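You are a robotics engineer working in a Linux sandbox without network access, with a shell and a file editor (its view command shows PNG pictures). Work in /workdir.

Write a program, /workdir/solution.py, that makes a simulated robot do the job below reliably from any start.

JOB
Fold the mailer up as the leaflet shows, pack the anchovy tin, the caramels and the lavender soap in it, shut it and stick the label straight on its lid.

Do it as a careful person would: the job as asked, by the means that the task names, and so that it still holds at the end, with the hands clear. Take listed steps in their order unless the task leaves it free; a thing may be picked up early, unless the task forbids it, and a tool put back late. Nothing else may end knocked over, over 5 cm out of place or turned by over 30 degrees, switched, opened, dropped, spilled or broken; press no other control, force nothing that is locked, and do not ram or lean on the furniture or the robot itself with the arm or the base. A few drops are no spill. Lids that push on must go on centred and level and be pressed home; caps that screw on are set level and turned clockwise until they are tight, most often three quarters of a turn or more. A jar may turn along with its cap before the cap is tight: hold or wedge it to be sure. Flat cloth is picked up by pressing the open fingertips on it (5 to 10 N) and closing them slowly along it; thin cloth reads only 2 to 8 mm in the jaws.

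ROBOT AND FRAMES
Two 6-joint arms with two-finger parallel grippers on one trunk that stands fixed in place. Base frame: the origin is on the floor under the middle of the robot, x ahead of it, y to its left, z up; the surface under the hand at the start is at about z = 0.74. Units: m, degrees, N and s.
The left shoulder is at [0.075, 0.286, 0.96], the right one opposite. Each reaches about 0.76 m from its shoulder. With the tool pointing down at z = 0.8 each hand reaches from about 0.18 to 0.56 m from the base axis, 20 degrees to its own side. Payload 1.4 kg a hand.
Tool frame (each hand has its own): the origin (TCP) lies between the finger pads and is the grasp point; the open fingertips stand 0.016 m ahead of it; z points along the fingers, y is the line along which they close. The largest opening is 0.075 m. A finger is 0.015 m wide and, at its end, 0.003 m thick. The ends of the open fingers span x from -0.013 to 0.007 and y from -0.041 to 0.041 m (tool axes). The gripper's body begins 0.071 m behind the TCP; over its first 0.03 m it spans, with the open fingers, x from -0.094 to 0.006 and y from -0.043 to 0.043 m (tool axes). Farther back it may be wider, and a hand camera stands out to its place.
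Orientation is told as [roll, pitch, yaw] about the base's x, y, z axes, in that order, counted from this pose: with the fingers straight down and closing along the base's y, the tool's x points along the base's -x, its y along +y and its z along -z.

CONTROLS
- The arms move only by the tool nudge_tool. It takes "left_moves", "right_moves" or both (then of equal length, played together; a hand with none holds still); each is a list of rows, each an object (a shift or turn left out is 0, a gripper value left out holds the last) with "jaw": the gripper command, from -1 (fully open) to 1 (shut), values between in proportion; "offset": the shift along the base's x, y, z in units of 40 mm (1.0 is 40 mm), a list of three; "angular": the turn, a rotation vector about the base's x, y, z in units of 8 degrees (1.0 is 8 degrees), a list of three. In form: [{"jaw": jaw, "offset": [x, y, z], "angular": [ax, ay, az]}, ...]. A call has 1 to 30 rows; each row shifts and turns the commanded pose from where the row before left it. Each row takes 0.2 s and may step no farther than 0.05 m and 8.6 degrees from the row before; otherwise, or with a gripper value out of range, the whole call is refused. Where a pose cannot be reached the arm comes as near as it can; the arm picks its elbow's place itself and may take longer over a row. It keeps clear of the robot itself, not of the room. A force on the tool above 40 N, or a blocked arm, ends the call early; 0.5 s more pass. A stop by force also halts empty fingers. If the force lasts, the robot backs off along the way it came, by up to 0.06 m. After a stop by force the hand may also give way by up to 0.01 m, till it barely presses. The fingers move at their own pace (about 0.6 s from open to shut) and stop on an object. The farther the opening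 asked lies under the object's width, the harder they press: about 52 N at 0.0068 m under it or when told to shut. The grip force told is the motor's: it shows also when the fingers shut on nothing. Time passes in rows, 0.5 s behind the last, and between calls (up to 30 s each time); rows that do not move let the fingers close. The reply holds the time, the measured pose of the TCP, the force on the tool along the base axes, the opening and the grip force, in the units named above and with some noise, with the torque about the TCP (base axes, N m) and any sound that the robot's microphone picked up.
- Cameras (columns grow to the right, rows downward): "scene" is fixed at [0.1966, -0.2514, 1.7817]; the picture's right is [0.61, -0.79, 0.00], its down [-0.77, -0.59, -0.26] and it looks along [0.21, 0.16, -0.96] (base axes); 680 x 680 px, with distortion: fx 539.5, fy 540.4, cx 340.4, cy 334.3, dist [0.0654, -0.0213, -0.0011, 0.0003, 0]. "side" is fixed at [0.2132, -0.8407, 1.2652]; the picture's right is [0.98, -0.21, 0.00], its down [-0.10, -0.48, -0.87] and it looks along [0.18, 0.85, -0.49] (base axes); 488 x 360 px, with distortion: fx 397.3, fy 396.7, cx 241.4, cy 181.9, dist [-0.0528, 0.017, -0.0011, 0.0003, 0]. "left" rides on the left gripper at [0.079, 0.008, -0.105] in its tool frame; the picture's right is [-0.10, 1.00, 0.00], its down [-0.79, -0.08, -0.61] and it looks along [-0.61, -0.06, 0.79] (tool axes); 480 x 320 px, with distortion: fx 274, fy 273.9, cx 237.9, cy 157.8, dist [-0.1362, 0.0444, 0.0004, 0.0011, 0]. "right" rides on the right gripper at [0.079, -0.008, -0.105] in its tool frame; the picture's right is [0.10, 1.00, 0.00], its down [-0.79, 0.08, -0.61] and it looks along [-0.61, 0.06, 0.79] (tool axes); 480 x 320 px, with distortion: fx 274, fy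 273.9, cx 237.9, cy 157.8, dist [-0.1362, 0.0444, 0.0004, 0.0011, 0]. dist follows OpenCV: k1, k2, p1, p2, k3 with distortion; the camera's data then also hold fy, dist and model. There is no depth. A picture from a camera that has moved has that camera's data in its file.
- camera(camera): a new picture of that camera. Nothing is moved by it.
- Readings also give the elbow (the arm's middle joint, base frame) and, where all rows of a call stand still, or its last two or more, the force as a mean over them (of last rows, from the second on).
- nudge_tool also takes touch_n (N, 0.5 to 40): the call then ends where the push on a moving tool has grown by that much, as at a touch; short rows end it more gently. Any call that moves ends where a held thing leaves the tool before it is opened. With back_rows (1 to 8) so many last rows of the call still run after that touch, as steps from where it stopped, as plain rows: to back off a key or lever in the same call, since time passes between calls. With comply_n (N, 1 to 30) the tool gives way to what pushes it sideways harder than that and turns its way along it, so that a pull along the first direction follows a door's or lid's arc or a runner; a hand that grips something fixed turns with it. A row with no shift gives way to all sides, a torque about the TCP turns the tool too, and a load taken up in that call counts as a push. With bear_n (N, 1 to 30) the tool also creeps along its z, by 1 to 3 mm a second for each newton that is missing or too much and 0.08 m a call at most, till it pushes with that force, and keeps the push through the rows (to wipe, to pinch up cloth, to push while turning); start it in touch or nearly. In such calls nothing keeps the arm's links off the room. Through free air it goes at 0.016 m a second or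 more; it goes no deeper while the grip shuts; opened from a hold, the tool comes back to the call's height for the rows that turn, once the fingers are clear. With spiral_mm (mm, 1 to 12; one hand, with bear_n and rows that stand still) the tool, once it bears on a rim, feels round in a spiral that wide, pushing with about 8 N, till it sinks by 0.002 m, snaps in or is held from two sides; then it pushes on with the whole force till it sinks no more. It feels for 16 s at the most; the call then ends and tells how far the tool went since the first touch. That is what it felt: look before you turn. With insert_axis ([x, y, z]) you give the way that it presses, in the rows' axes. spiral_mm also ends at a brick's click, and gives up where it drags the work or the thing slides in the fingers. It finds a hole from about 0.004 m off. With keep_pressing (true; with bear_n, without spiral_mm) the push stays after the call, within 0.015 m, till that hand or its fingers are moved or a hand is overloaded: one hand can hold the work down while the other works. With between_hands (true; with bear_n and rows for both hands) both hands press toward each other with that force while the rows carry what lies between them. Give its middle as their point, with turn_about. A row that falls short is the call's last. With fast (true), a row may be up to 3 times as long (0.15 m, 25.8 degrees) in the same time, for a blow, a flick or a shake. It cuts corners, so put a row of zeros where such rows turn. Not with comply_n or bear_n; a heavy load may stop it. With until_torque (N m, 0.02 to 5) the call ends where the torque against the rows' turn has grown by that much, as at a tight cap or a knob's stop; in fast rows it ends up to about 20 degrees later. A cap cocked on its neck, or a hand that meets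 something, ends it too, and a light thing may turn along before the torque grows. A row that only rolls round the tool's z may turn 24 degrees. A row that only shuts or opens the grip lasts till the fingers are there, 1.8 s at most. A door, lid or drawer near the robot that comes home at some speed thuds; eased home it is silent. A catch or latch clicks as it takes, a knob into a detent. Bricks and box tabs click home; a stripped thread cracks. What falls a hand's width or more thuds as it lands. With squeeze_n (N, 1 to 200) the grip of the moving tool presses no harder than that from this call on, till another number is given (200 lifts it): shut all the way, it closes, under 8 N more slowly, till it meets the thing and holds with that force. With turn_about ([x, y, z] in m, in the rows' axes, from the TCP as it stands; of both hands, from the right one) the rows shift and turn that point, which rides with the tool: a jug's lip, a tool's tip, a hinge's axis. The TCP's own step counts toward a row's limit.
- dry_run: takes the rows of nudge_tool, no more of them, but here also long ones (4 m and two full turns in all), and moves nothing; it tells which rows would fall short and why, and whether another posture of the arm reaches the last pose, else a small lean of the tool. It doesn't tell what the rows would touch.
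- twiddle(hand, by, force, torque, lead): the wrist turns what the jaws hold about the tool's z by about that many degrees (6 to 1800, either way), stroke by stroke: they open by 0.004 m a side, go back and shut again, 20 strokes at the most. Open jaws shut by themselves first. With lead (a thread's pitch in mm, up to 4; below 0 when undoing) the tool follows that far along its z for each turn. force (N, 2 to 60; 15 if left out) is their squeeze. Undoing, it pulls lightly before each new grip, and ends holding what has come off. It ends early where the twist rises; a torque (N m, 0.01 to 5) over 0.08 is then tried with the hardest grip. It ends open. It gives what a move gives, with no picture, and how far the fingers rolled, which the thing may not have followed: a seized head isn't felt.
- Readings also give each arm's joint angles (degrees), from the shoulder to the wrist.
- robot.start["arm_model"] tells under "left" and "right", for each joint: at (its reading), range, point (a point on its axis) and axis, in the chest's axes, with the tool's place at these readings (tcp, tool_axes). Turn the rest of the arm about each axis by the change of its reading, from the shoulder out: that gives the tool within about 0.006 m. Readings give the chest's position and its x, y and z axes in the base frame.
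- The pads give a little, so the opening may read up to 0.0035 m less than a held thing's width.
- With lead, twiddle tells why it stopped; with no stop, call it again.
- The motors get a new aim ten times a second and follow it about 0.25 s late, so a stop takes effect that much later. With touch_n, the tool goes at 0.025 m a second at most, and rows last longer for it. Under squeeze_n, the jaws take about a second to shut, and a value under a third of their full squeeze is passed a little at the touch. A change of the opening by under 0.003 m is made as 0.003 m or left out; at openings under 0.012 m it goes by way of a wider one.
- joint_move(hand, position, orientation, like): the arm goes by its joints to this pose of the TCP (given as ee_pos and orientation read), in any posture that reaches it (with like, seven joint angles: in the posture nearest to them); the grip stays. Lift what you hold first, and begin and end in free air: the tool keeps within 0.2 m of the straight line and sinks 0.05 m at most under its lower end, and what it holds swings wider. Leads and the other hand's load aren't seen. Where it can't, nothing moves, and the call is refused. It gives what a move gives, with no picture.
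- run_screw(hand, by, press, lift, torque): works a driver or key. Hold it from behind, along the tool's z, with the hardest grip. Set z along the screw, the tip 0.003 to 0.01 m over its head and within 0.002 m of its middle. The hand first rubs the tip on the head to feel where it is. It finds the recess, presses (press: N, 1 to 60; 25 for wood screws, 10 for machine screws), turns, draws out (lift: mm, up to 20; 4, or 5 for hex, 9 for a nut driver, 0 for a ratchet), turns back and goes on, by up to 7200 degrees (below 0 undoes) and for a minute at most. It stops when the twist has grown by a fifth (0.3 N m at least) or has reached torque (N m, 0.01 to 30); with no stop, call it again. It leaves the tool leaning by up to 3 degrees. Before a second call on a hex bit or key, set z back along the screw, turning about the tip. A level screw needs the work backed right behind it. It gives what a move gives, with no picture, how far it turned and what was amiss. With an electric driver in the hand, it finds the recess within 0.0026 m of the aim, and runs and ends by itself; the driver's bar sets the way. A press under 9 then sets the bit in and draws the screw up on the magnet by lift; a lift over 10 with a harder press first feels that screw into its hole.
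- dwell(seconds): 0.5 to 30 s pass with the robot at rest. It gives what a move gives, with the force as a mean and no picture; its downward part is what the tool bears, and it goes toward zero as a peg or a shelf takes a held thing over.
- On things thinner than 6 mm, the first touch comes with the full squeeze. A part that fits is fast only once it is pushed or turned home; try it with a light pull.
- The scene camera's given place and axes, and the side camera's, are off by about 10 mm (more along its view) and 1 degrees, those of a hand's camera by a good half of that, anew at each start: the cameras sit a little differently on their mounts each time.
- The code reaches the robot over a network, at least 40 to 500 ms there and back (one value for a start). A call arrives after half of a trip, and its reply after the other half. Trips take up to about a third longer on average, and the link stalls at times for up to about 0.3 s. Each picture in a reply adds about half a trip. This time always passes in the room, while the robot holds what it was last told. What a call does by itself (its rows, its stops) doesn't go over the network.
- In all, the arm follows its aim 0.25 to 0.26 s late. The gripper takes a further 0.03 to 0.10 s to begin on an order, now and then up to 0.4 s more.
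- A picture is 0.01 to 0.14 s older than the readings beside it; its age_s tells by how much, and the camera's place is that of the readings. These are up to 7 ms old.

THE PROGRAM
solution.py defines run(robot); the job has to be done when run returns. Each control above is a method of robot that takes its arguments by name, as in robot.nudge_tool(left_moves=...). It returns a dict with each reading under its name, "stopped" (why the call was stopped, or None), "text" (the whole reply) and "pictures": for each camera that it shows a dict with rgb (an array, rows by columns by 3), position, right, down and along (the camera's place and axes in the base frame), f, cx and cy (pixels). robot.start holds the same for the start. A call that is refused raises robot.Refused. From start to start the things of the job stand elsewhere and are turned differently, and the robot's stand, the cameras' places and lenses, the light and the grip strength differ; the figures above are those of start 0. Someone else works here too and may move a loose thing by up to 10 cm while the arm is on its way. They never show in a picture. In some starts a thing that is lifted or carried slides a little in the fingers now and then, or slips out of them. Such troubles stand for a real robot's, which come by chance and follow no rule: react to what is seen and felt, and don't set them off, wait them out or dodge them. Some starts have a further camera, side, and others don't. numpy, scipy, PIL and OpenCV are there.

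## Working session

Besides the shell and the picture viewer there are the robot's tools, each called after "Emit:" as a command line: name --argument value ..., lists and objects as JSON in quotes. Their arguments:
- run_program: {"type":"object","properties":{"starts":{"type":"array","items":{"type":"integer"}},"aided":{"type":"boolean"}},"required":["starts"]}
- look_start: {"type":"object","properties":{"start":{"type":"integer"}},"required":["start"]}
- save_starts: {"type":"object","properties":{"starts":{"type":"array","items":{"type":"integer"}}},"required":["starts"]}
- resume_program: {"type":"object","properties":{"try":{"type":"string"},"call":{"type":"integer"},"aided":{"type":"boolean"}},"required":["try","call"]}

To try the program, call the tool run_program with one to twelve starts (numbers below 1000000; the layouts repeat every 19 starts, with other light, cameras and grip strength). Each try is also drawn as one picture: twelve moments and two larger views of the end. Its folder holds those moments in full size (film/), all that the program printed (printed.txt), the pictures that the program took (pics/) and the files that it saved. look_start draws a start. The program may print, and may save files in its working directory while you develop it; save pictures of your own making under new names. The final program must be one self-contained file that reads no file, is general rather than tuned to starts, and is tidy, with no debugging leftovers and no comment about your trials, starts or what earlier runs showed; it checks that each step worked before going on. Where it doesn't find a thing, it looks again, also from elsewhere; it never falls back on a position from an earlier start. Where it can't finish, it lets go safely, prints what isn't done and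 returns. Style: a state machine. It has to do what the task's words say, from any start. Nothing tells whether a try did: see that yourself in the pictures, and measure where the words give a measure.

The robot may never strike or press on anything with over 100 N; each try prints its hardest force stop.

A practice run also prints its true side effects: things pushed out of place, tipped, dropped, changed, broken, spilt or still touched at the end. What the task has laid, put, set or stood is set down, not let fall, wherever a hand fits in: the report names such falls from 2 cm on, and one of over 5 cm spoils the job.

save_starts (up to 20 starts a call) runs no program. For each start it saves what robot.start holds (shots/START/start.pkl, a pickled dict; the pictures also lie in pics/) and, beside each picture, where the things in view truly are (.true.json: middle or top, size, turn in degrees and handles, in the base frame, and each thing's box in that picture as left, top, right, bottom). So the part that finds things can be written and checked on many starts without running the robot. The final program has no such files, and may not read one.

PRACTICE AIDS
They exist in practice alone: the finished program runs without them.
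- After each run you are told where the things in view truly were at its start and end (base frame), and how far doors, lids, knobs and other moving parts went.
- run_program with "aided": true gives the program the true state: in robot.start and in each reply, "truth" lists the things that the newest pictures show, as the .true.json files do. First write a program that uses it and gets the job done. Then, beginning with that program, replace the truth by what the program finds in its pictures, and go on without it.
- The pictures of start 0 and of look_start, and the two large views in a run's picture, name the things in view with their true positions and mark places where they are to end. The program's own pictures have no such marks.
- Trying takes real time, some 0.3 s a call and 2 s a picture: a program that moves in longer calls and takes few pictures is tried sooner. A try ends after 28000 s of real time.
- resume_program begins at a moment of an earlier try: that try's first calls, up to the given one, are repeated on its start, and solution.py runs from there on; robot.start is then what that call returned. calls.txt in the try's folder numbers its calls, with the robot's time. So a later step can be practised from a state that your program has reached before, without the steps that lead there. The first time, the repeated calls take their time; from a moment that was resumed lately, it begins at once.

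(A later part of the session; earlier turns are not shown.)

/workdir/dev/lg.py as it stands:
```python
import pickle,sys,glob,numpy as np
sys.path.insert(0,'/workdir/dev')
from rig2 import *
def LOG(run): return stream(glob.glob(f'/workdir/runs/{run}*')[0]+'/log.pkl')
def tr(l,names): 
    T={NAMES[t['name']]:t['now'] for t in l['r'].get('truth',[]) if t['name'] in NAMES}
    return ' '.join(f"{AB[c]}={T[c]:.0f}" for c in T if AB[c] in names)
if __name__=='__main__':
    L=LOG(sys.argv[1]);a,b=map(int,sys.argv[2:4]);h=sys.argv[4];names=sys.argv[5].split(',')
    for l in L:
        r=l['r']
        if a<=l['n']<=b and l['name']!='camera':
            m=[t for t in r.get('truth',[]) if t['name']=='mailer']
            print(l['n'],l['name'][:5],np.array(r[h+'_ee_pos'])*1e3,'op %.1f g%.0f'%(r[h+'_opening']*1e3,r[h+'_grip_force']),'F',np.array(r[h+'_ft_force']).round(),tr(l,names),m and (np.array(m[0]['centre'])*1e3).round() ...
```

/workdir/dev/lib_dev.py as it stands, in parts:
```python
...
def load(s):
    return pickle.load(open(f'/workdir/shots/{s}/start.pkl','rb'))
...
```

```bash
cd /workdir; grep -vE 'locate|scan|search' runs/098_start4/trace.txt | cut -c1-190 | tail -n +20 | head -190
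```

```text
  [58] SEE anchovy tin  201 451 y152.1 err 2 -7 3.1 6.2s
  [58] SEE caramels  393 364 y10.1 err 5 -3 1.1 5.9s
  [58] SEE lavender soap  287 -292 y42.5 err 16 1 0.5 5.5s
--- snapshot at call 58
  [58] rooms [-60.6 -45. ]
  [58] station for 1 steps
  [58] to [345. 200.] 36 in 21
  [58] clearing anchovy tin
  [62] SEE anchovy tin  201 451 y151.8 err 2 -7 2.8 0.1s
  [63] room l -12
   [64] >> left hand out of reach, approached as far as the arm can: row 20 (row 20: the arm would meet the robot's body; short by 0.017 m and 2.0 degrees)
  [66] SEE anchovy tin  199 455 y151.4 err 0 -3 2.4 0.0s
   [67] >> left hand out of reach, approached as far as the arm can: row 1 (row 1: the arm would meet the robot's body; short by 0.037 m and 1.0 degrees)
  !! an arm fell short of its path ['clear_away', 'drag', 'go', 'follow', 'send']
While arranging: an arm fell short of its path
  [72] room l 67
  [74] room r 49
  [79] SEE mailer  271 38 y-8.4 err 9 -2 0.6 0.3s
  [79] SEE mailer  271 37 y-8.5 err 9 -3 0.5 0.3s
  [79] SEE feeder  402 -264 y7.7 err 13 0 0.7 0.1s
  [79] SEE anchovy tin  199 451 y151.1 err 0 -7 2.1 0.0s
  [79] SEE caramels  391 363 y10.1 err 3 -4 1.1 0.1s
  [79] SEE lavender soap  284 -294 y42.1 err 13 -1 0.1 0.1s
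--- snapshot at call 79
  [79] rooms [-60.6 -45.5]
  [79] station for 1 steps
  [79] to [380. 170.] 48 in 23
  [79] clearing caramels
  [83] SEE caramels  391 364 y10.2 err 3 -3 1.2 0.0s
  [84] room l 31
  [87] SEE caramels  391 365 y10.2 err 3 -2 1.2 0.1s
  [91] lags [-3. -9.]
  [92] lags [-4.1 -5.5]
  [93] lags [-3.8 -5.3]
  [94] dragged l [ 17.  602.6  22.7] miss [-3.  -5.6 -2.4] felt [-1.4 -2.5 -3.8]
  [102] SEE caramels  377 630 y10.2 err -5 -4 1.2 0.1s
  [104] room l 69
  [105] hold l 1 of 216 [ 69.1 133.2  17. ] room 46 26
  [106] room l 49
  [107] hold r 3 of 108 [  68.4 -130.    17.5] room 41 34
  [108] room r 41
  [112] SEE mailer  271 39 y-8.3 err 9 -1 0.7 0.2s
  [114] lags [-4.1 -1.9 -6.2 -1.7]
  [115] lags [-2.7 -0.7  5.2  0.2]
  [116] lags [-2.5 -0.4 -5.5  4.1]
  [119] SEE mailer  266 68 y5.8 err 9 -1 0.8 0.2s
  [120] lags [-1.4 -0.6  0.1 -2.8]
  [122] SEE mailer  261 73 y8.0 err 8 -2 1.0 0.2s
  [128] SEE mailer  261 74 y8.1 err 8 -1 1.1 0.3s
  [128] hold l 13 of 216 [123.7 104.6  17. ] room 45 33
  [130] room l 48
  [131] hold r 49 of 216 [   0.2 -169.6   18. ] room 17 34
  [133] room r 19
  [137] SEE mailer  261 74 y8.0 err 8 -1 1.0 0.2s
  [139] lags [  3.3   1.6 -18.9  -2.6]
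  [140] lags [-2.8 -1.2  4.7  3.5]
  [141] lags [  0.9  -0.2 -15.7  -3.1]
  [144] SEE mailer  265 51 y39.4 err 10 -2 1.4 0.1s
  [145] lags [ -0.6   0.3 -13.6  -1.9]
  [146] lags [-0.3 -0.8  0.2  0. ]
  [148] SEE mailer  267 53 y40.8 err 10 -2 1.8 0.2s
  [149] lags [ -0.2  -1.2 -14.3  -3.8]
  [150] lags [-0.4 -0.1 -3.2 -0. ]
  [151] lags [-0.6 -0.5  5.1  4. ]
  [154] SEE mailer  268 53 y41.5 err 10 -2 1.5 0.1s
  [160] SEE mailer  268 53 y41.5 err 10 -2 1.5 0.2s
  [160] hold l 0 of 216 [123.7  65.2  17.2] room 20 34
  [162] room l 20
  [163] hold r 0 of 162 [ -66.4 -140.    17.2] room 46 34
  [165] room r 49
  [169] SEE mailer  267 54 y41.3 err 9 -1 1.3 F=-2(0) 0.2s
   [171] >> left hand out of reach, approached as far as the arm can: row 1 (row 1: the arm would meet the robot's body; short by 0.015 m and 2.0 degrees)
  !! an arm fell short of its path ['arrange', 'slide', 'take_along', 'follow', 'send']
While arranging: an arm fell short of its path
  [177] room l 75
  [180] room r 42
  [185] SEE mailer  271 52 y42.5 err 10 -2 1.5 F=-0 0.3s
  [185] SEE mailer  271 52 y42.6 err 10 -2 1.6 0.2s
  [185] SEE feeder  405 -262 y7.9 err 16 2 0.9 0.1s
  [185] SEE anchovy tin  198 453 y151.6 err -1 -5 2.6 0.0s
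  [185] SEE caramels  379 630 y10.4 err -3 -4 1.4 0.0s
  [185] SEE lavender soap  287 -292 y42.7 err 16 1 0.7 0.0s
--- snapshot at call 185
  [185] rooms [-54.4 -60.4]
  [185] station for 1 steps
  [185] to [375. 190.] 44 in 10
  [185] hold l 1 of 216 [115.5  69.8  17. ] room 15 34
  [186] room l 16
  [187] hold r 0 of 162 [ -68.4 -141.7   17.2] room 46 34
  [188] room r 49
  [192] SEE mailer  269 53 y42.3 err 8 -1 1.3 0.2s
  [194] lags [ -5.1  -3.5 -12.6  -2. ]
  [195] lags [-1.7 -0.2  4.6  4.2]
  [196] lags [-2.  -0.6  2.8  4. ]
  [199] SEE mailer  310 108 y40.4 err 8 -1 1.4 0.1s
  [200] lags [ -2.8  -1.  -11.3  -3.9]
  [201] lags [-1.   1.5  7.9  6.8]
  [202] lags [ -1.5   0.7 -12.6  -5.1]
  [205] SEE mailer  312 125 y37.6 err 7 -2 1.6 0.1s
  [206] lags [ -3.6  -2.3 -14.1  -6.7]
  [207] lags [-1.3  0.6  4.8  4. ]
  [208] lags [-1.5 -0.1  3.2  5.2]
  [211] SEE mailer  317 127 y40.3 err 7 -1 1.3 0.1s
  [212] lags [-1.8 -2.7 -8.4 -0.2]
  [213] lags [-1.1 -0.7  4.2  2. ]
  [214] lags [-1.2 -1.3  2.   3.8]
  [217] SEE mailer  320 128 y40.7 err 7 -1 1.7 0.1s
  [223] SEE mailer  319 128 y40.9 err 7 -1 1.9 0.3s
  [223] hold l 0 of 216 [98.8 78.1 17.2] room 45 34
  [225] room l 45
  [226] hold r 0 of 162 [ -83.5 -134.7   17.2] room 46 34
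  [228] room r 49
  [232] SEE mailer  318 129 y40.6 err 6 -0 1.6 0.2s
  [234] lags [ 2.1  6.8 -7.5 -0.2]
  [235] lags [-0.4  2.1  9.1  5.4]
  [236] lags [  0.    2.  -14.9  -3. ]
  [239] SEE mailer  350 182 y34.1 err 5 -0 1.1 0.1s
  [240] lags [-0.9 -2.3 -9.6 -4.4]
  [241] lags [-0.2  0.6 14.6  7.2]
  [242] lags [  0.1  -0.6 -17.   -5.6]
  [245] SEE mailer  353 188 y34.7 err 5 -0 1.7 0.2s
  [251] SEE mailer  353 188 y34.7 err 5 0 1.7 0.2s
  [251] hold l 0 of 216 [93.4 82.8 17.2] room 46 34
  [253] room l 49
  [254] hold r 0 of 162 [ -77.8 -139.5   17.2] room 46 34
  [256] room r 49
  [260] SEE mailer  351 188 y34.6 err 3 -0 1.6 0.2s
  [262] lags [ -2.   -3.5 -14.   -2.1]
  [263] lags [-0.9 -0.  -1.3 -0.8]
  [265] SEE mailer  364 192 y37.7 err 4 1 1.7 0.2s
  [266] lags [ 2.5 -2.3 -4.3 -0.5]
  [267] lags [ 0.1 -0.9  3.7 -0.5]
  [268] lags [ 0.2 -1.1 -0.2  5.3]
  [271] SEE mailer  368 191 y40.7 err 4 1 1.7 0.1s
  [277] SEE mailer  368 190 y40.7 err 4 0 1.7 0.3s
  [277] hold l 0 of 216 [94.5 81.8 17.2] room 46 34
  [279] room l 49
  [280] hold r 0 of 162 [ -87.4 -131.3   17.2] room 46 34
  [282] room r 49
  [286] SEE mailer  367 190 y40.6 err 3 0 1.6 F=-3 0.2s
  [288] lags [-4.9 -2.7 -3.9 -0.3]
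  [289] lags [ 1.7 -0.2 13.4  4.6]
  [290] lags [-0.2 -1.3 -2.   3.6]
  [293] SEE mailer  376 191 y44.3 err 3 1 1.3 F=-0 0.1s
  [299] SEE mailer  376 191 y44.2 err 3 1 1.2 0.3s
  [301] room l 57
  [304] room r 115
  [305] rooms [   2.5 -835. ]
  [305] == crease the front and back walls ('right',)
  [306] room r 50
  [310] SEE mailer  376 191 y44.3 err 3 1 1.3 0.2s
  [311] room l 34
  [315] SEE mailer  376 192 y44.2 err 3 2 1.2 0.2s
  [319] down r [-137.6  -33.9    4.5] miss [ 8.8 -2.1 -4.5] felt [ 2.  -0.1 -5.9]
  [321] edge r [-118.7  -36.8    5.5] miss [-2.1  0.8 -1. ] felt [ 8.4  0.2 -3.6]
  [324] down r [-126.6  -30.5    5.1] miss [-2.2 -5.5 -5.1] felt [ 0.5 -0.7 -4.9]
  [326] edge r [-118.9  -35.6    5.3] miss [-1.9 -0.4 -0.3] felt [ 8.  -0.1 -4.4]
   [328] STOPPED stopped in row 7 (right hand): the arm was blocked (hand on something outside); the commanded pose is now the measured one
  !! stopped in row 7 (right hand): the arm was blocked (hand on something outside); the commanded pose is now the measured one ['swing', 'follow', 'follow', 'send', 'play']
While working: stopped in row 7 (right hand): the arm was blocked (hand on something outside); the commanded pose is now the measured one
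  [335] room r 114
  [338] room l 57
  [343] SEE mailer  376 190 y44.4 err 2 0 1.4 0.3s
  [343] SEE mailer  376 190 y44.4 err 2 0 1.4 0.3s
  [343] SEE feeder  399 -259 y7.6 err 10 5 0.6 0.1s
  [343] SEE anchovy tin  196 454 y151.8 err -3 -4 2.8 0.0s
  [343] SEE caramels  379 632 y10.3 err -3 -2 1.3 0.0s
  [343] SEE lavender soap  282 -291 y42.8 err 11 2 0.8 0.0s
--- snapshot at call 343
  [343] rooms [   1.7 -838.4]
  [343] station for 1 steps
  [343] == crease the front and back walls ('right',)
  [344] room r 52
  [348] SEE mailer  376 191 y44.3 err 2 1 1.3 0.2s
  [349] room l 35
  [353] SEE mailer  376 191 y44.3 err 2 1 1.3 0.1s
  [357] down r [-135.7  -35.3    4.3] miss [ 6.9 -0.7 -4.3] felt [ 1.4  0.1 -5.5]
  [359] edge r [-119.4  -37.4    5. ] miss [-1.4  1.4 -0.7] felt [ 8.   0.2 -3.1]
  [362] down r [-131.2  -32.6    4.3] miss [ 2.4 -3.4 -4.3] felt [ 0.9 -0.4 -4.9]
  [364] edge r [-119.7  -36.     4.5] miss [-1.1  0.  -0.2] felt [ 8.2  0.  -4.6]
   [366] STOPPED stopped in row 7 (right hand): the arm was blocked (hand on something outside); the commanded pose is now the measured one
  !! stopped in row 7 (right hand): the arm was blocked (hand on something outside); the commanded pose is now the measured one ['swing', 'follow', 'follow', 'send', 'play']
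While working: stopped in row 7 (right hand): the arm was blocked (hand on something outside); the commanded pose is now the measured one
  [373] room r 115
  [376] room l 57
  [381] SEE mailer  377 189 y44.4 err 2 -1 1.4 0.3s
  [381] SEE mailer  377 189 y44.4 err 2 -1 1.4 0.3s
  [381] SEE feeder  398 -259 y7.5 err 9 5 0.5 0.1s
  [381] SEE anchovy tin  196 454 y151.7 err -3 -4 2.7 0.0s
  [381] SEE caramels  379 634 y10.4 err -3 -0 1.4 0.0s
```

```bash
cd /workdir; ls shots/4/pics shots/1/pics; python - <<'E'
import cv2,glob,numpy as np,json
ims=[cv2.imread(glob.glob(f'shots/{s}/pics/*scene.png')[0]) for s in (4,1)]
cv2.imwrite('/tmp/l41.png',np.hstack(ims))
for s in range(19):
    T={}
    for f in glob.glob(f'shots/{s}/pics/*.true.json'):
        d=json.load(open(f));d=d if isinstance(d,list) else d.get('things',d)
        for t in d: T[t['name']]=t
    g=lambda n:(np.round(np.array(T[n]['centre'][:2])*1e3).tolist(),T[n]['yaw']) if n in T else None
    print(s,'mailer',g('mailer'),'leaflet',g('leaflet'),'feeder',g('label feeder'))
E
```

```text
shots/1/pics:
000_left.json
000_left.png
000_left.true.json
000_right.json
000_right.png
000_right.true.json
000_scene.json
000_scene.png
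000_scene.true.json
000_side.json
000_side.png
000_side.true.json

shots/4/pics:
000_left.json
000_left.png
000_left.true.json
000_right.json
000_right.png
000_right.true.json
000_scene.json
000_scene.png
000_scene.true.json
000_side.json
000_side.png
000_side.true.json
0 mailer ([416.0, -55.0], -89.0) leaflet None feeder ([503.0, -344.0], -68.0)
1 mailer ([272.0, 178.0], -104.0) leaflet None feeder None
2 mailer ([342.0, 137.0], -54.0) leaflet None feeder None
3 mailer ([393.0, -38.0], 59.0) leaflet None feeder None
4 mailer ([262.0, 40.0], -99.0) leaflet None feeder None
5 mailer ([387.0, -59.0], -102.0) leaflet None feeder None
6 mailer ([464.0, 114.0], -84.0) leaflet None feeder None
7 mailer ([379.0, 76.0], -93.0) leaflet None feeder ([465.0, -202.0], -64.0)
8 mailer ([411.0, 67.0], -118.0) leaflet None feeder None
9 mailer ([382.0, 47.0], -116.0) leaflet None feeder None
10 mailer ([378.0, 157.0], -87.0) leaflet None feeder None
11 mailer ([373.0, 103.0], -38.0) leaflet None feeder None
12 mailer ([383.0, 53.0], -105.0) leaflet None feeder None
13 mailer ([410.0, 92.0], 36.0) leaflet None feeder None
14 mailer ([396.0, 79.0], -107.0) leaflet None feeder None
15 mailer ([464.0, 12.0], 174.0) leaflet None feeder None
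16 mailer ([417.0, 116.0], -24.0) leaflet None feeder None
17 mailer ([382.0, -47.0], -53.0) leaflet None feeder None
18 mailer ([396.0, 134.0], -100.0) leaflet None feeder ([438.0, -251.0], -75.0)
```

View /tmp/l41.png

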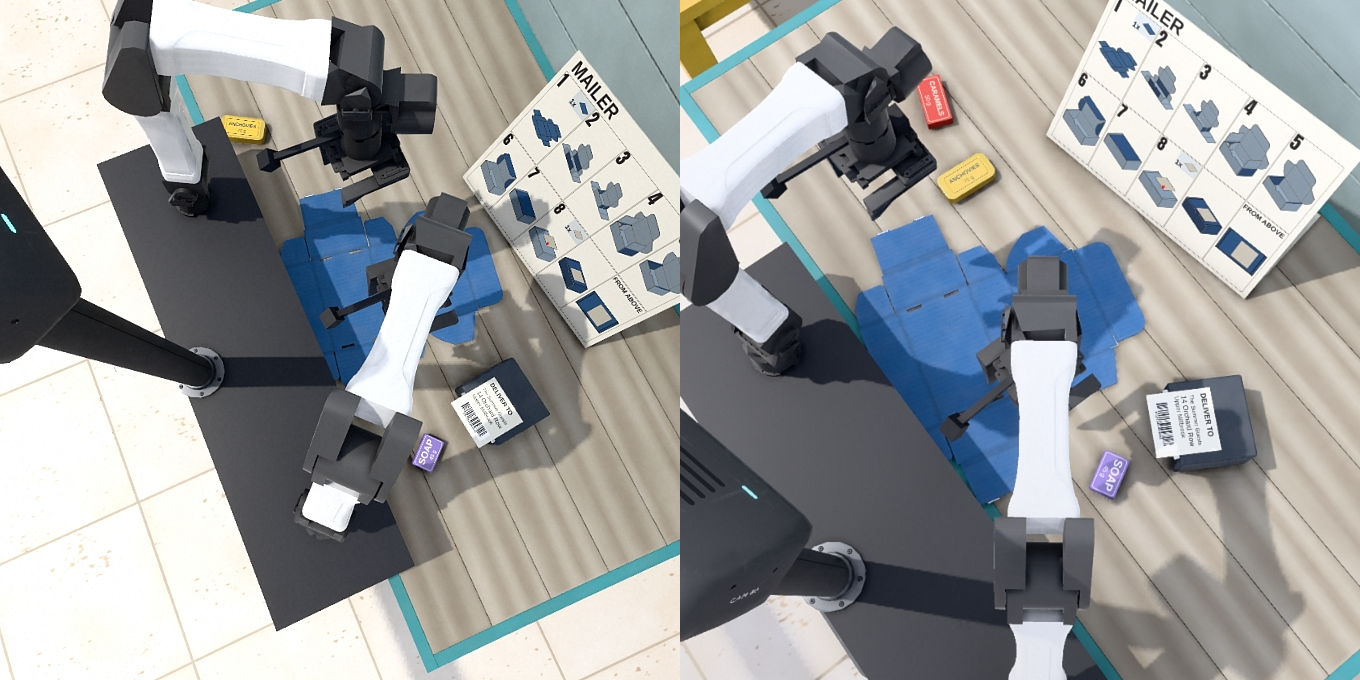

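```bash
cd /workdir/dev; cat blk2.py | head -40; python blk2.py 098 2>&1 | cut -c1-220 | head -60
```

```text
"""lead against force, for calls that ended with a long lead"""
from lg import *
from scipy.spatial.transform import Rotation as Ro
def pose(r,h): return frame(r[h+'_ee_pos'],Ro.from_euler('xyz',r[h+'_orientation'],degrees=True).as_matrix()@DOWN)
rows=[]
for run in sorted(glob.glob('/workdir/runs/'+sys.argv[1]+'*')):
    L=stream(run+'/log.pkl');st=stream(run+'/looks.pkl');st=st[0][1] if st[0][0]=='start' else st[0][0]
    C={h:pose(st,h) for h in HANDS};prev=st
    for l in L:
        r=l['r']
        if l['name']=='joint_move': C[l['kw']['hand']]=frame(l['kw']['position'],Ro.from_euler('xyz',l['kw']['orientation'],degrees=True).as_matrix()@DOWN)
        if l['name']!='nudge_tool': continue
        stop=r['stopped'];m=re.search(r'row (\d+)',stop or '')
        for h in HANDS:
            rs=l['kw'].get(h+'_moves',[]);C0=C[h]
            for x in rs[:int(m[1]) if m else 99]: C[h]=moved(C[h],np.r_[np.array(x['offset'])*.04,np.radians(np.array(x['angular'])*8)])
            blocked=bool(stop and 'blocked' in stop and h in stop)
            if rs and (blocked or not stop):
                P=pose(prev if blocked else r,h);g=gap(C[h],P);F=np.array((prev if blocked else r)[h+'_ft_force'])
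                rows.append((blocked,length(g[:3])*1e3,length(F),length(gap(C[h],C0)[:3])*1e3,length(gap(pose(r,h),pose(prev,h))[:3])*1e3,len(rs),length(gap(C0,pose(prev,h))[:3])*1e3,run[18:],l['n']))
        if stop: C={h:pose(r,h) for h in HANDS}
        prev=r
print('lead force cmdmove handmove rows leadbefore')
for b in sorted(rows,key=lambda b:b[1]):
    if b[0] or b[1]>80 and b[2]<19: print('B' if b[0] else ' ','%.0f %.0f %.0f %.0f %d %.0f'%b[1:7],*b[7:],end=' |')
lead force cmdmove handmove rows leadbefore
  80 16 35 2 4 48 start1 1100 |  80 10 6 3 3 77 start3 300 |  81 10 39 41 7 82 start6 106 |  81 10 4 1 2 78 start6 140 |  81 9 25 2 7 66 start18 546 |  81 9 3 2 2 79 start17 113 |  81 16 34 4 4 51 start18 615 |  81 10 8 
```

```bash
cd /workdir; cat src/f_pack.py src/g_lid.py
```

```text
# ---------------------------------------------------------------- the goods

GRASP = tip_at([-0.003, 0, 0.006], aim(0, 28, 0))  # the tool in the frame of a thing that it holds


def rim(name):
    """Points round a good, in its own frame."""
    corners = rectangle(*GOODS[name]["size"][:2])
    return np.c_[np.vstack([corners, (corners + np.roll(corners, 1, 0)) / 2]), [0.009] * 8]


class Packer(Folder):
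    """The moves that carry the goods."""

    def __init__(self, hands):
        super().__init__(hands)
        self.carried, self.origin, self.stowed, self.huddled = None, None, {}, False

    def find_good(self, name, stirred=0.002):
        self.take_views()
        if not self.locate(name, stirred):
            self.seek([name])

    def near_good(self, name, tool, jaw=OPEN):
        """Travel to a pose in a good's frame, and make sure there that it has stayed."""
        hand, aimed = GOODS[name]["hand"], self.sight.pose(name) @ tool
        self.travel(hand, aimed, 0.09, jaw)
        self.take_views([hand, "scene"])
        if not self.locate(name, 0.002) or length((self.sight.pose(name) @ tool - aimed)[:3, 3]) > 0.015:
            raise Moved(f"the {name} has moved")

    def grasps(self, name, poses):
        """For poses of a good, the better of the two ways to take it, in its own frame, and the room that this leaves."""
        router, ways = self.router(GOODS[name]["hand"], OPEN, but=[name]), np.array([GRASP, frame(R=rz(180)) @ GRASP])
        rooms = np.array([np.minimum(router.room(poses @ way), router.room(poses @ shifted(way, 0.07 * UP))) for way in ways])
        return ways[rooms.argmax(0)], rooms.max(0)

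    def places(self, name, turned=False):
        """Places on the table where a good could lie and be taken, and how much room it would have on a straight way there."""
        here, s = self.sight.pose(name), SIDE[GOODS[name]["hand"]]
        spots = plane(0.2, 0.6, 0.0, 0.64, TABLE, 0.025).reshape(-1, 3) * [1, s, 1]
        spots = spots[np.all([spots @ normal > offset + 0.06 for normal, offset in self.edges + [(AHEAD, 0.1)]], 0)]
        outward = np.degrees(np.arctan2(spots[:, 1] - s * 0.3, spots[:, 0] - 0.06))
        poses = np.array([frame(spot, rz(yaw) if turned else here[:3, :3]) for spot, yaw in zip(spots, outward)])
        slabs = self.solids(name) + [Slab(self.box @ T, PANELS[panel][3], CARD) for panel, T in self.panels().items()]
        points = np.linspace(place(here, rim(name)), place(poses, rim(name)), 12)
        rooms = np.min([np.minimum(slab.distance(points), slab.distance(points - 0.008 * UP)).min(-1) for slab in slabs], 0)
        fit = (rooms[-1] > 0.03) & (self.grasps(name, poses)[1] > 0.018)
        return poses[fit], rooms[1:, fit].min(0) - min(rooms[0, 0] - 0.002, 0.008)

    def drag(self, name, to):
        """Slide a good along the table, with the fingertips pressed on its top."""
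        hand, top = GOODS[name]["hand"], GOODS[name]["size"][2] * UP
        here, router = self.sight.pose(name), self.router(hand, SHUT, but=[name])
        outward = np.degrees(np.arctan2(here[1, 3] - SIDE[hand] * 0.3, here[0, 3] - 0.06))
        axes = [rz(outward + yaw) @ aim(roll, lean, 0) for roll in (0, 70, -70) for yaw in (0, -25, 25, -70, 70) for lean in (25, 35, 12, 48, 0, -15)]
        points = np.vstack([np.linspace(here[:3, 3], to, 6), here[:3, 3] + 0.05 * UP, to + 0.03 * UP]) + top
        R = max(axes, key=lambda R: min(0.02, router.room([tip_at(p, R) for p in points]).min()))
        self.near_good(name, inverse(here) @ tip_at(here[:3, 3] + top + 0.025 * UP, R), SHUT if name in self.stowed else OPEN)
        start = self.sight.pose(name)[:3, 3]
        self.hands.go(hand, tip_at(start + top + 0.01 * UP, R), step=0.006, jaw=SHUT, rest=3, squeeze_n=200)
        self.hands.go(hand, tip_at(start + top, R), step=0.004, push=-4 * UP, rest=1)
        self.take_along([hand], np.array([frame(shift) for shift in np.linspace(0, to - start, int(length(to - start) / 0.01) + 3)]))
        self.trace("dragged", hand)
        self.lift_off([hand])
        self.sight.suppose(name, frame(to, here[:3, :3]), 0.004, 10)
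        self.rise(hand, 0.09)
        self.hands.grip(hand, OPEN)
        self.find_good(name)

    def fetch(self, name):
        """Draw a good to where it can be taken, if it can't be where it lies."""
        for _ in range(3):
            here = self.sight.pose(name)
            if self.grasps(name, here[None])[1][0] > 0.008:
                return
            poses, room = self.places(name)
            self.expect(len(poses), f"there is no place to take the {name} from")
            self.drag(name, poses[(length(poses[:, :3, 3] - here[:3, 3]) - 30 * np.minimum(room, 0)).argmin(), :3, 3])

    def holding(self, name):
        return abs(self.hands[GOODS[name]["hand"]].opening - GOODS[name]["size"][1]) < 0.008

    def pick(self, name):
        hand = GOODS[name]["hand"]
        self.fetch(name)
        grasp = self.grasps(name, self.sight.pose(name)[None])[0][0]
        self.near_good(name, shifted(grasp, 0.035 * UP))
        tool = self.sight.pose(name) @ grasp
        self.hands.go(hand, shifted(tool, 0.022 * UP), tool, step=0.008, rest=1, free=True)
        self.hands.settle(hand)
        self.hands.grip(hand, SHUT, squeeze_n=14)
        self.carried, self.origin = name, self.sight.pose(name)
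        self.trace(f"gripped {self.hands[hand].opening}", hand)
        self.expect(self.holding(name), f"the {name} isn't in the jaws")
        del self.sight.heights[name]
        self.loads[hand], self.hands.carrying = place(inverse(GRASP), rim(name) * [0.85, 0.75, 1]), True

    def put(self, name, pose, height, lean=0.0, aside=0.0):
        """Carry a good at a height and set it down; with a lean, its one long edge comes first."""
        hand, width = GOODS[name]["hand"], GOODS[name]["size"][1]
        tool = pose @ frame(UP * width / 2 * np.sin(np.radians(abs(lean))), rx(lean)) @ GRASP
        self.travel(hand, shifted(tool, aside * pose[:3, 1] + 0.026 * UP), height)
        self.expect(self.holding(name), f"the {name} has slipped out")
        self.hands.settle(hand, 0.002, 2)
        self.hands.go(hand, shifted(tool, aside * pose[:3, 1] + 0.008 * UP), shifted(tool, 0.005 * UP), step=0.004)
        self.hands.go(hand, tool, step=0.003, push=-1.5 * UP, rest=1)
        self.trace(f"set {self.hands[hand].opening}", hand)
        self.release(hand, width + 0.005)
        self.hands.go(hand, shifted(tool, pose[:3, :3] @ rx(lean) @ (0.025 * UP)), step=0.007)
        self.sight.suppose(name, pose, 0.004, 4)
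        self.rise(hand, 0.09)

    def release(self, hand, opening):
        self.hands.carrying = False
        self.loads.pop(hand, None)
        self.hands.grip(hand, jaws_at(min(opening, 0.075)), squeeze_n=200)

    def clear_away(self, name, busy):
        """Move a good away from some points: slide it if there is a free way, else carry it."""
        self.find_good(name)
        for turned in (False, True):
            poses, room = self.places(name, turned)
            apart = length(poses[:, None, :2, 3] - busy[:, :2]).min(1, initial=1.0)
            worth = np.minimum(apart, 0.2) - 0.15 * length(poses[:, :3, 3] - self.sight.pose(name)[:3, 3])
            free = (room > 0) & (apart > 0.11)
            if not turned and free.any():
                return self.drag(name, poses[np.where(free, worth, -1).argmax(), :3, 3])
        self.expect(len(poses), f"there is no place to put the {name} aside")
        self.pick(name)
        self.put(name, poses[worth.argmax()], 0.035)

    @staticmethod
    def bed(name):
        return frame([0.004, GOODS[name]["bed"], CARD])

    def inside(self, name):
        return name in self.sight.heights and (abs(place(inverse(self.box) @ self.sight.pose(name), rim(name))[:, :2]) < [0.064, 0.096]).all()

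    def pack(self, name):
        hand = GOODS[name]["hand"]
        if hand not in self.loads:
            self.find_good(name)
        if not self.inside(name):
            if hand not in self.loads:
                self.pick(name)
            self.approach(hand, self.bed(name) @ shifted(GRASP, 0.085 * UP), 0.095)
            self.put(name, self.box @ self.bed(name), 0.0, GOODS[name]["lean"], GOODS[name]["aside"])
            self.find_good(name, 0.004)
        self.expect(self.inside(name), f"the {name} doesn't lie in the mailer")
        self.stow(name)

    def stow(self, name):
        self.stowed[name] = inverse(self.box) @ self.sight.pose(name)
        del self.sight.heights[name]

    def huddle(self):
        """Draw the goods off the sides and the front, where the wings and the tuck flap have to go down."""
        for name, local in self.stowed.items():
            self.sight.suppose(name, self.box @ local)
        try:
            for name in [*GOODS, *GOODS]:
                self.take_views()
                seen = self.locate(name, 0.005)
                edges = place(inverse(self.box) @ self.sight.pose(name), rim(name))[:, :2]
                low, high = edges.min(0), edges.max(0)
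                if seen and (low[0] < -0.051 or max(-low[1], high[1]) > 0.079):
                    shift = np.maximum([-0.046, -0.073] - low, 0) + np.minimum([0.06, 0.073] - high, 0)
                    self.drag(name, self.sight.pose(name)[:3, 3] + self.box[:3, :2] @ shift)
                    self.park(GOODS[name]["hand"])
        finally:
            for name in GOODS:
                self.stow(name)
        self.huddled = True


# ---------------------------------------------------------------- the lid and the label

LID_TOP = 0.0657
SHUT_LID = {"lid": 91.2, "tuck": 88.0, "left wing": 92.0, "right wing": 92.0}
LABEL_PLACE = frame([0.0, -0.02, LID_TOP])  # as the leaflet shows it from above


def across(tilt, lean=30.0):
    """Axes of the right tool with its jaws across the lid's edge."""
    return aim(0, tilt, 0) @ DOWN @ aim(90, 0, lean)


class Closer(Packer):
    """The moves that shut the mailer and label it."""

    peeled = labelled = False

    def fold_wing(self, hand, fold):
        s, wing, helper = SIDE[hand], hand + " wing", OTHER[hand]
        swings = [(48, -6, -32), (46, -2, -31), (40, 39, -30)]

        def station(a):
            lid = self.angles["lid"] + np.interp(a, [0, 18, 45, 90, 155], [0, 11, 8, 2, -5])
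            T = folded({**self.angles, wing: a, "lid": lid})[wing]
            R = sided(hand, *[np.interp(a, [0, 75, 155], k) for k in zip(*swings)])
            return tip_at(place(T, [0.176, s * 0.129, -0.005]), R), T[:3, 2], np.zeros(3)

        self.hold_side(helper, 14, -0.015)
        self.approach(hand, shifted(station(self.angles[wing] - 18)[0], [0, 0.04 * s, 0.01]), 0.12, SHUT)
        self.go(hand, station(self.angles[wing] - 18)[0], step=0.012, rest=1, free=True)
        self.hands.settle(hand)
        force = self.swing(hand, wing, fold, station, 2.0, most=4.5, step=10, gain=100)
        self.set_crease(hand, wing, station, min(force, 1.5))
        self.leave(hand, -0.012 * station(self.angles[wing])[1], 0.06)
        self.let_go(helper)

    def crease_tuck(self, fold):
        """Pinch the tuck flap and turn it forward about its crease, while the lid is bent back."""
        def pinched(lid, tuck, depth=0.25):
            T = folded({**self.angles, "lid": lid, "tuck": tuck})["tuck"]
            return tip_at(place(T, [depth, 0.0, CARD / 2]), across(self.angles["back"] - 90 + lid + tuck, 34))

        def bend(*stops):
            for last, stop in zip(stops, stops[1:]):
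                marks = np.linspace(last, stop, 7)[1:]
                self.angles.update(lid=stop[0], tuck=stop[1])
                self.follow({"right": [pinched(*m[:2]) for m in marks]}, pushes={"right": [m[2] * AHEAD for m in marks]})
                self.trace(f"bent {stop}", "right")

        self.hold_side("left", 14, -0.015)
        self.approach("right", shifted(pinched(self.angles["lid"], self.angles["tuck"], 0.257), -0.1 * LEFT), 0.15, jaws_at(0.04))
        lid, tuck = self.angles["lid"], self.angles["tuck"]
        self.go("right", pinched(lid, tuck), step=0.012, rest=1, free=True)
        self.hands.settle("right")
        self.hands.grip("right", SHUT, squeeze_n=30)
        self.trace(f"pinched {self.hands['right'].opening}", "right")
        bend((lid, tuck, 0), *[stop for stop in ((-3, 28, 2.2), (-10, 66, 3.0)) if stop[1] > tuck + 10], (-22, fold, 3.4))
        self.hands.call("dwell", seconds=8)
        self.folds["tuck"] = fold
        bend((-22, fold, 3.4), (-8, 78, 1.2), (2, 58, -0.5))
        self.hands.grip("right", jaws_at(0.03), squeeze_n=200)
        self.go("right", pinched(0, 58, 0.305), step=0.015)
        self.let_go("left")

    def shut_lid(self, tuck):
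        """Lead the open right fingertips, one on the tuck flap and one behind the lid.

        The flap is bent no farther than it takes to get it in: its spring holds the lid shut.
        """
        # For each stop: the angles of the lid and the flap; how far (mm) from their crease the one tip lies on the
        # flap, and the other down the lid and off it; and the push (N) down the lid and into it.
        stops = [[0, 44, 38, -26, 16, 0, 0], [2, 63, 36, -14, 16, 1.2, 0], [6, 80, 35, -2, 14, 2.8, -0.3], [9, 96, 34, 12, 7, 3.7, -0.5],
                 [12, tuck - 8, 34, 22, 0, 4, -0.3], [30, tuck - 6, 34, 24, 0, 3.6, 2.0], [45, tuck - 5, 34, 26, 0, 2.8, 2.2],
                 [56, tuck, 34, 27, 0, 2.5, 2.2], [69, tuck, 33, 27, 0, 2, 2.4], [73, 75, 27, 26, 0, 0.5, 3],
                 [81, 25, 22, 25, 0, 0, 3.5], [91, -8, 22, 24, 0, 0, 7]]

        def station(stop):
            panels = folded({**self.angles, "lid": stop[0], "tuck": stop[1]})
            lead = place(panels["tuck"], [0.2368 + stop[2] / 1000, 0.015, 0])
            trail = place(panels["lid"], [0.2368 - stop[3] / 1000, 0.015, -stop[4] / 1000])
            R = across(np.degrees(np.arctan2(trail[2] - lead[2], trail[0] - lead[0])))
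            return tip_at((lead + trail) / 2, R), jaws_at(length(lead - trail)), panels["lid"][:3, :3] @ [-stop[5], 0, stop[6]]

        if self.angles["lid"] > 70:
            stops[:-2] = [[60, *stops[-2][1:5], 0, 0]]
        elif self.angles["lid"] > 20:
            stops = [[max(stop[0], self.angles["lid"]), *stop[1:]] for stop in stops]
        first, jaw, _ = station(stops[0])
        self.approach("right", first, 0.205, jaw)
        self.hands.settle("right")
        for last, stop in zip(stops, stops[1:]):
            poses, jaws, pushes = zip(*[station(k) for k in np.linspace(last, stop, 5)[1:]])
            self.angles.update(lid=stop[0], tuck=max(stop[1], 90))
            self.follow({"right": poses}, {"right": jaws}, {"right": pushes}, squeeze_n=20)
            self.trace(f"forked {stop[:5]} {self.hands['right'].opening}", "right")
        for force in (7, 13, 19):
            self.press("right", -force * UP, 4)
            proud = self.hands["right"].tip[2] - place(self.hands["right"].goal, TIP)[2]
            self.trace(f"pressed {force}", "right")
            if proud < 0.006:
                self.hands.call("dwell", seconds=15)
                self.square |= set(SHUT_LID)
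                self.angles.update(SHUT_LID)
                break
        self.let_go("right", 0.05)

    def check_lid(self):
        """The pictures don't tell a shut lid from one that is nearly shut, but they do show one that has sprung open."""
        self.measure(("lid",), 0, 96)
        if self.angles["lid"] < 70:
            self.square -= set(SHUT_LID)
        else:
            self.angles.update(SHUT_LID)

    def at_feeder(self, tilt, lean):
        """Poses before the free end of the label, on the way to it, on it, and as it comes off."""
        return [self.sight.pose("feeder") @ tip_at([x, 0, z], across(tilt + more, lean))
                for x, z, more in ((-0.075, 0.078, 0), (-0.06, 0.076, 0), (-0.032, 0.073, 0), (-0.034, 0.095, 0), (-0.03, 0.125, 0), (-0.03, 0.165, 5))]

    def label_grip(self):
        """The tilt and the lean with which the right hand has room at the feeder."""
        if not self.peeled:
            router = Router(self.hands, "right", self.solids("feeder", *GOODS), 0.03)
            self.pinch = max(((tilt, lean) for tilt in (50, 45, 56, 40, 35) for lean in (-15, -30, 0, -45, 15)),
                             key=lambda way: min(0.015, router.room(self.at_feeder(*way)).min()))
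        return self.pinch

    def peel_label(self, tilt, lean):
        """Pinch the free end of the label and draw it off the feeder."""
        aimed = self.at_feeder(tilt, lean)[0]
        self.travel("right", aimed, 0.11, jaws_at(0.03))
        self.take_views(["right", "scene"])
        seen, poses = self.locate("feeder", 0.001), self.at_feeder(tilt, lean)
        if not seen or length((poses[0] - aimed)[:3, 3]) > 0.012:
            raise Moved("the label feeder has moved")
        self.hands.go("right", *poses[1:3], step=0.006, rest=1, free=True)
        self.hands.settle("right")
        self.hands.grip("right", SHUT, squeeze_n=20)
        self.trace(f"pinched {self.hands['right'].opening}", "right")
        self.hands.go("right", *poses[3:], step=0.005, rest=1)
        self.take_views()
        left = agreement(self.fit(["feeder"], {})[2], "feeder")[1]
        self.trace(f"peeled {left}", "right")
        self.expect(left < 0.5, "the label has stayed on the feeder")
        self.peeled = True
        self.loads["right"] = place(inverse(tip_at([0, 0, 0], across(90, lean))), [[x, y, 0] for x in (0.03, 0.07) for y in (-0.04, 0.04)])

    def lay_label(self, lean):
        """Set the far edge of the label on the lid, and lower the rest about it."""
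        def arc(a):
            return LABEL_PLACE @ tip_at([0.041 - 0.073 * np.cos(np.radians(a)), 0, 0.073 * np.sin(np.radians(a))], across(55, lean))

        self.approach("right", shifted(arc(42), 0.025 * UP), 0.16)
        self.go("right", shifted(arc(42), 0.008 * UP), step=0.008, rest=1, free=True)
        self.hands.settle("right")
        self.follow({"right": [arc(a) for a in np.linspace(42, 22, 8)]}, rest=1)
        self.follow({"right": [arc(a) for a in np.linspace(22, 3, 8)]}, pushes={"right": -1.5 * UP}, rest=1)
        self.loads.pop("right", None)
        self.go("right", shifted(arc(3), [0.004, 0, 0.006]), step=0.002, jaw=jaws_at(0.014), squeeze_n=200, rest=2)
        self.go("right", shifted(arc(3), [-0.012, 0, 0.008]), step=0.002, rest=2)
        self.go("right", shifted(arc(3), [-0.035, 0, 0.012]), step=0.003, rest=2)

    def dab_label(self, where=LABEL_PLACE):
        """Press the label on all over with the open fingertips, from its far edge to its near one."""
        def at(x, z):
            return where @ tip_at([x, 0, z], aim(0, 12, 0), SPINE)

        self.approach("right", at(0.036, 0.03), 0.11, jaws_at(0.022))
        for opening in (0.022, 0.066):
            self.go("right", at(0.036, 0.012), jaw=jaws_at(opening), rest=2)
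            for x in np.linspace(0.039, -0.041, 8):
                self.follow({"right": [at(x, z) for z in (0.008, 0.003, 0, 0, 0, 0, 0.002, 0.008)]},
                            pushes={"right": [-force * UP for force in (0, 0, 3, 8, 8, 8, 0, 0)]})
        self.go("right", at(-0.041, 0.055))

    def find_label(self):
        """The local pose of the label, if it lies on the lid."""
        self.look(0.006)
        self.sight.suppose("label", self.box @ shifted(LABEL_PLACE, 0.001 * UP))
        where = inverse(self.box) @ self.sight.pose("label") if self.locate("label", 0.004) else None
        del self.sight.heights["label"]
        return where if where is not None and length(where[:2, 3]) < 0.06 else None

    def stick_label(self, tilt, lean):
        if not self.peeled:
            self.peel_label(tilt, lean)
        where = None if "right" in self.loads else self.find_label()
        if where is None:
            self.lay_label(lean)
            self.go("right", LABEL_PLACE @ tip_at([-0.06, 0, 0.06], across(30, lean)), rest=1, free=True)
            where = self.find_label()
        self.dab_label(LABEL_PLACE if where is None else frame([*where[:2, 3], LID_TOP], rz(wrap(heading(where), 90))))
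        self.park("right")
        self.expect(self.find_label() is not None, "the label isn't on the lid")
        self.labelled = True
```

```bash
cd /workdir; f=runs/098_start1/trace.txt; n=$(grep -n '== stick' $f | head -1 | cut -d: -f1); tail -n +$n $f | cut -c1-190 | head -70
```

```text
  [1785] == stick the label on (50, -15)
  [1786] room r 5
  [1789] locate feeder 63 0.97
  [1789] SEE feeder  448 -120 y-30.0 err -16 1 0.0 0.1s
  [1794] pinched 0.0006 r [  78.9 -139.7   87.9] miss [ -0.9   0.3 -14.9] felt [ 1.3 -0.5 -3.1]
  [1799] peeled 0.03361344537815126 r [  77.9 -140.3  161.3] miss [2.  0.3 3.7] felt [0.5 0.4 0.8]
  [1800] room r 13
  [1804] locate mailer 212 0.13
  [1804] search mailer 0.85
  [1804] locate mailer 199 0.92
  [1804] SEE mailer  385 31 y-5.6 err -16 1 0.4 1.1s
  !! the mailer has moved ['advance', 'working', 'stick_label', 'lay_label', 'approach']
While working: the mailer has moved
  [1808] room r 44
  [1813] locate mailer 346 0.87
  [1813] SEE mailer  385 31 y-5.8 err -16 1 0.2 0.3s
  [1813] locate mailer 346 0.87
  [1813] SEE mailer  385 31 y-5.8 err -16 1 0.2 0.3s
--- snapshot at call 1813
  [1813] rooms [-10.8]
  [1813] station for 1 steps
  [1813] to [375.  60.] 0 in 4
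  [1813] hold l 36 of 54 [-6.8 64.1 81.1] room 15 95
  [1814] room l 18
  [1815] hold r 27 of 54 [-10.9 -68.9  77.6] room 3 66
  [1816] room r -2
  [1821] locate mailer 160 0.72
  [1821] SEE mailer  386 32 y-5.7 err -15 1 0.3 0.2s
  [1823] lags [ 0.9 -0.9 -4.  -4.4]
  [1824] lags [0.5 0.  1.5 0.9]
  [1826] locate mailer 102 0.70
  [1826] search mailer 0.43
  [1826] SEE mailer  375 61 y0.1 err -16 1 0.1 0.6s
  [1832] locate mailer 225 0.79
  [1832] SEE mailer  375 61 y0.1 err -16 1 0.1 0.2s
  [1834] room l 85
  [1836] room r 40
  [1837] rooms [18.3]
  [1837] == stick the label on (50, -15)
  [1838] room r 25
  [1842] locate mailer 215 0.93
  [1842] SEE mailer  375 60 y0.3 err -16 0 0.3 0.2s
  [1856] locate mailer 322 0.88
  [1856] SEE mailer  375 60 y0.3 err -16 0 0.3 0.3s
  [1856] locate label 160 0.07
  [1856] search label 0.64
  [1856] locate label 118 0.19
  [1856] SEE label UNSEEN 376 40 y0.3 err 28 -1 6.3 0.5s
  [1857] room r 12
  [1861] locate mailer 175 0.88
  [1861] SEE mailer  375 60 y0.3 err -16 0 0.3 0.2s
  [1881] room r 79
  [1886] locate mailer 349 0.87
  [1886] SEE mailer  372 56 y-1.5 err -19 -4 -1.5 0.3s
  [1886] locate label 138 0.50
  [1886] search label 0.94
  [1886] locate label 125 0.74
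  [1886] SEE label  417 9 y-1.1 err -17 0 89.9 0.5s
  !! the label isn't on the lid ['drive', 'advance', 'working', 'stick_label', 'expect']
While working: the label isn't on the lid
  [1893] locate mailer 345 0.86
  [1893] SEE mailer  372 56 y-1.5 err -19 -4 -1.5 0.3s
  [1893] locate mailer 344 0.86
  [1893] SEE mailer  372 56 y-1.5 err -19 -4 -1.5 0.3s
--- snapshot at call 1893
  [1893] rooms [15.9]
  [1893] == stick the label on (50, -15)
  [1897] locate mailer 343 0.84
  [1897] SEE mailer  372 56 y-1.5 err -19 -4 -1.5 0.3s
  [1897] locate label 122 0.02
```

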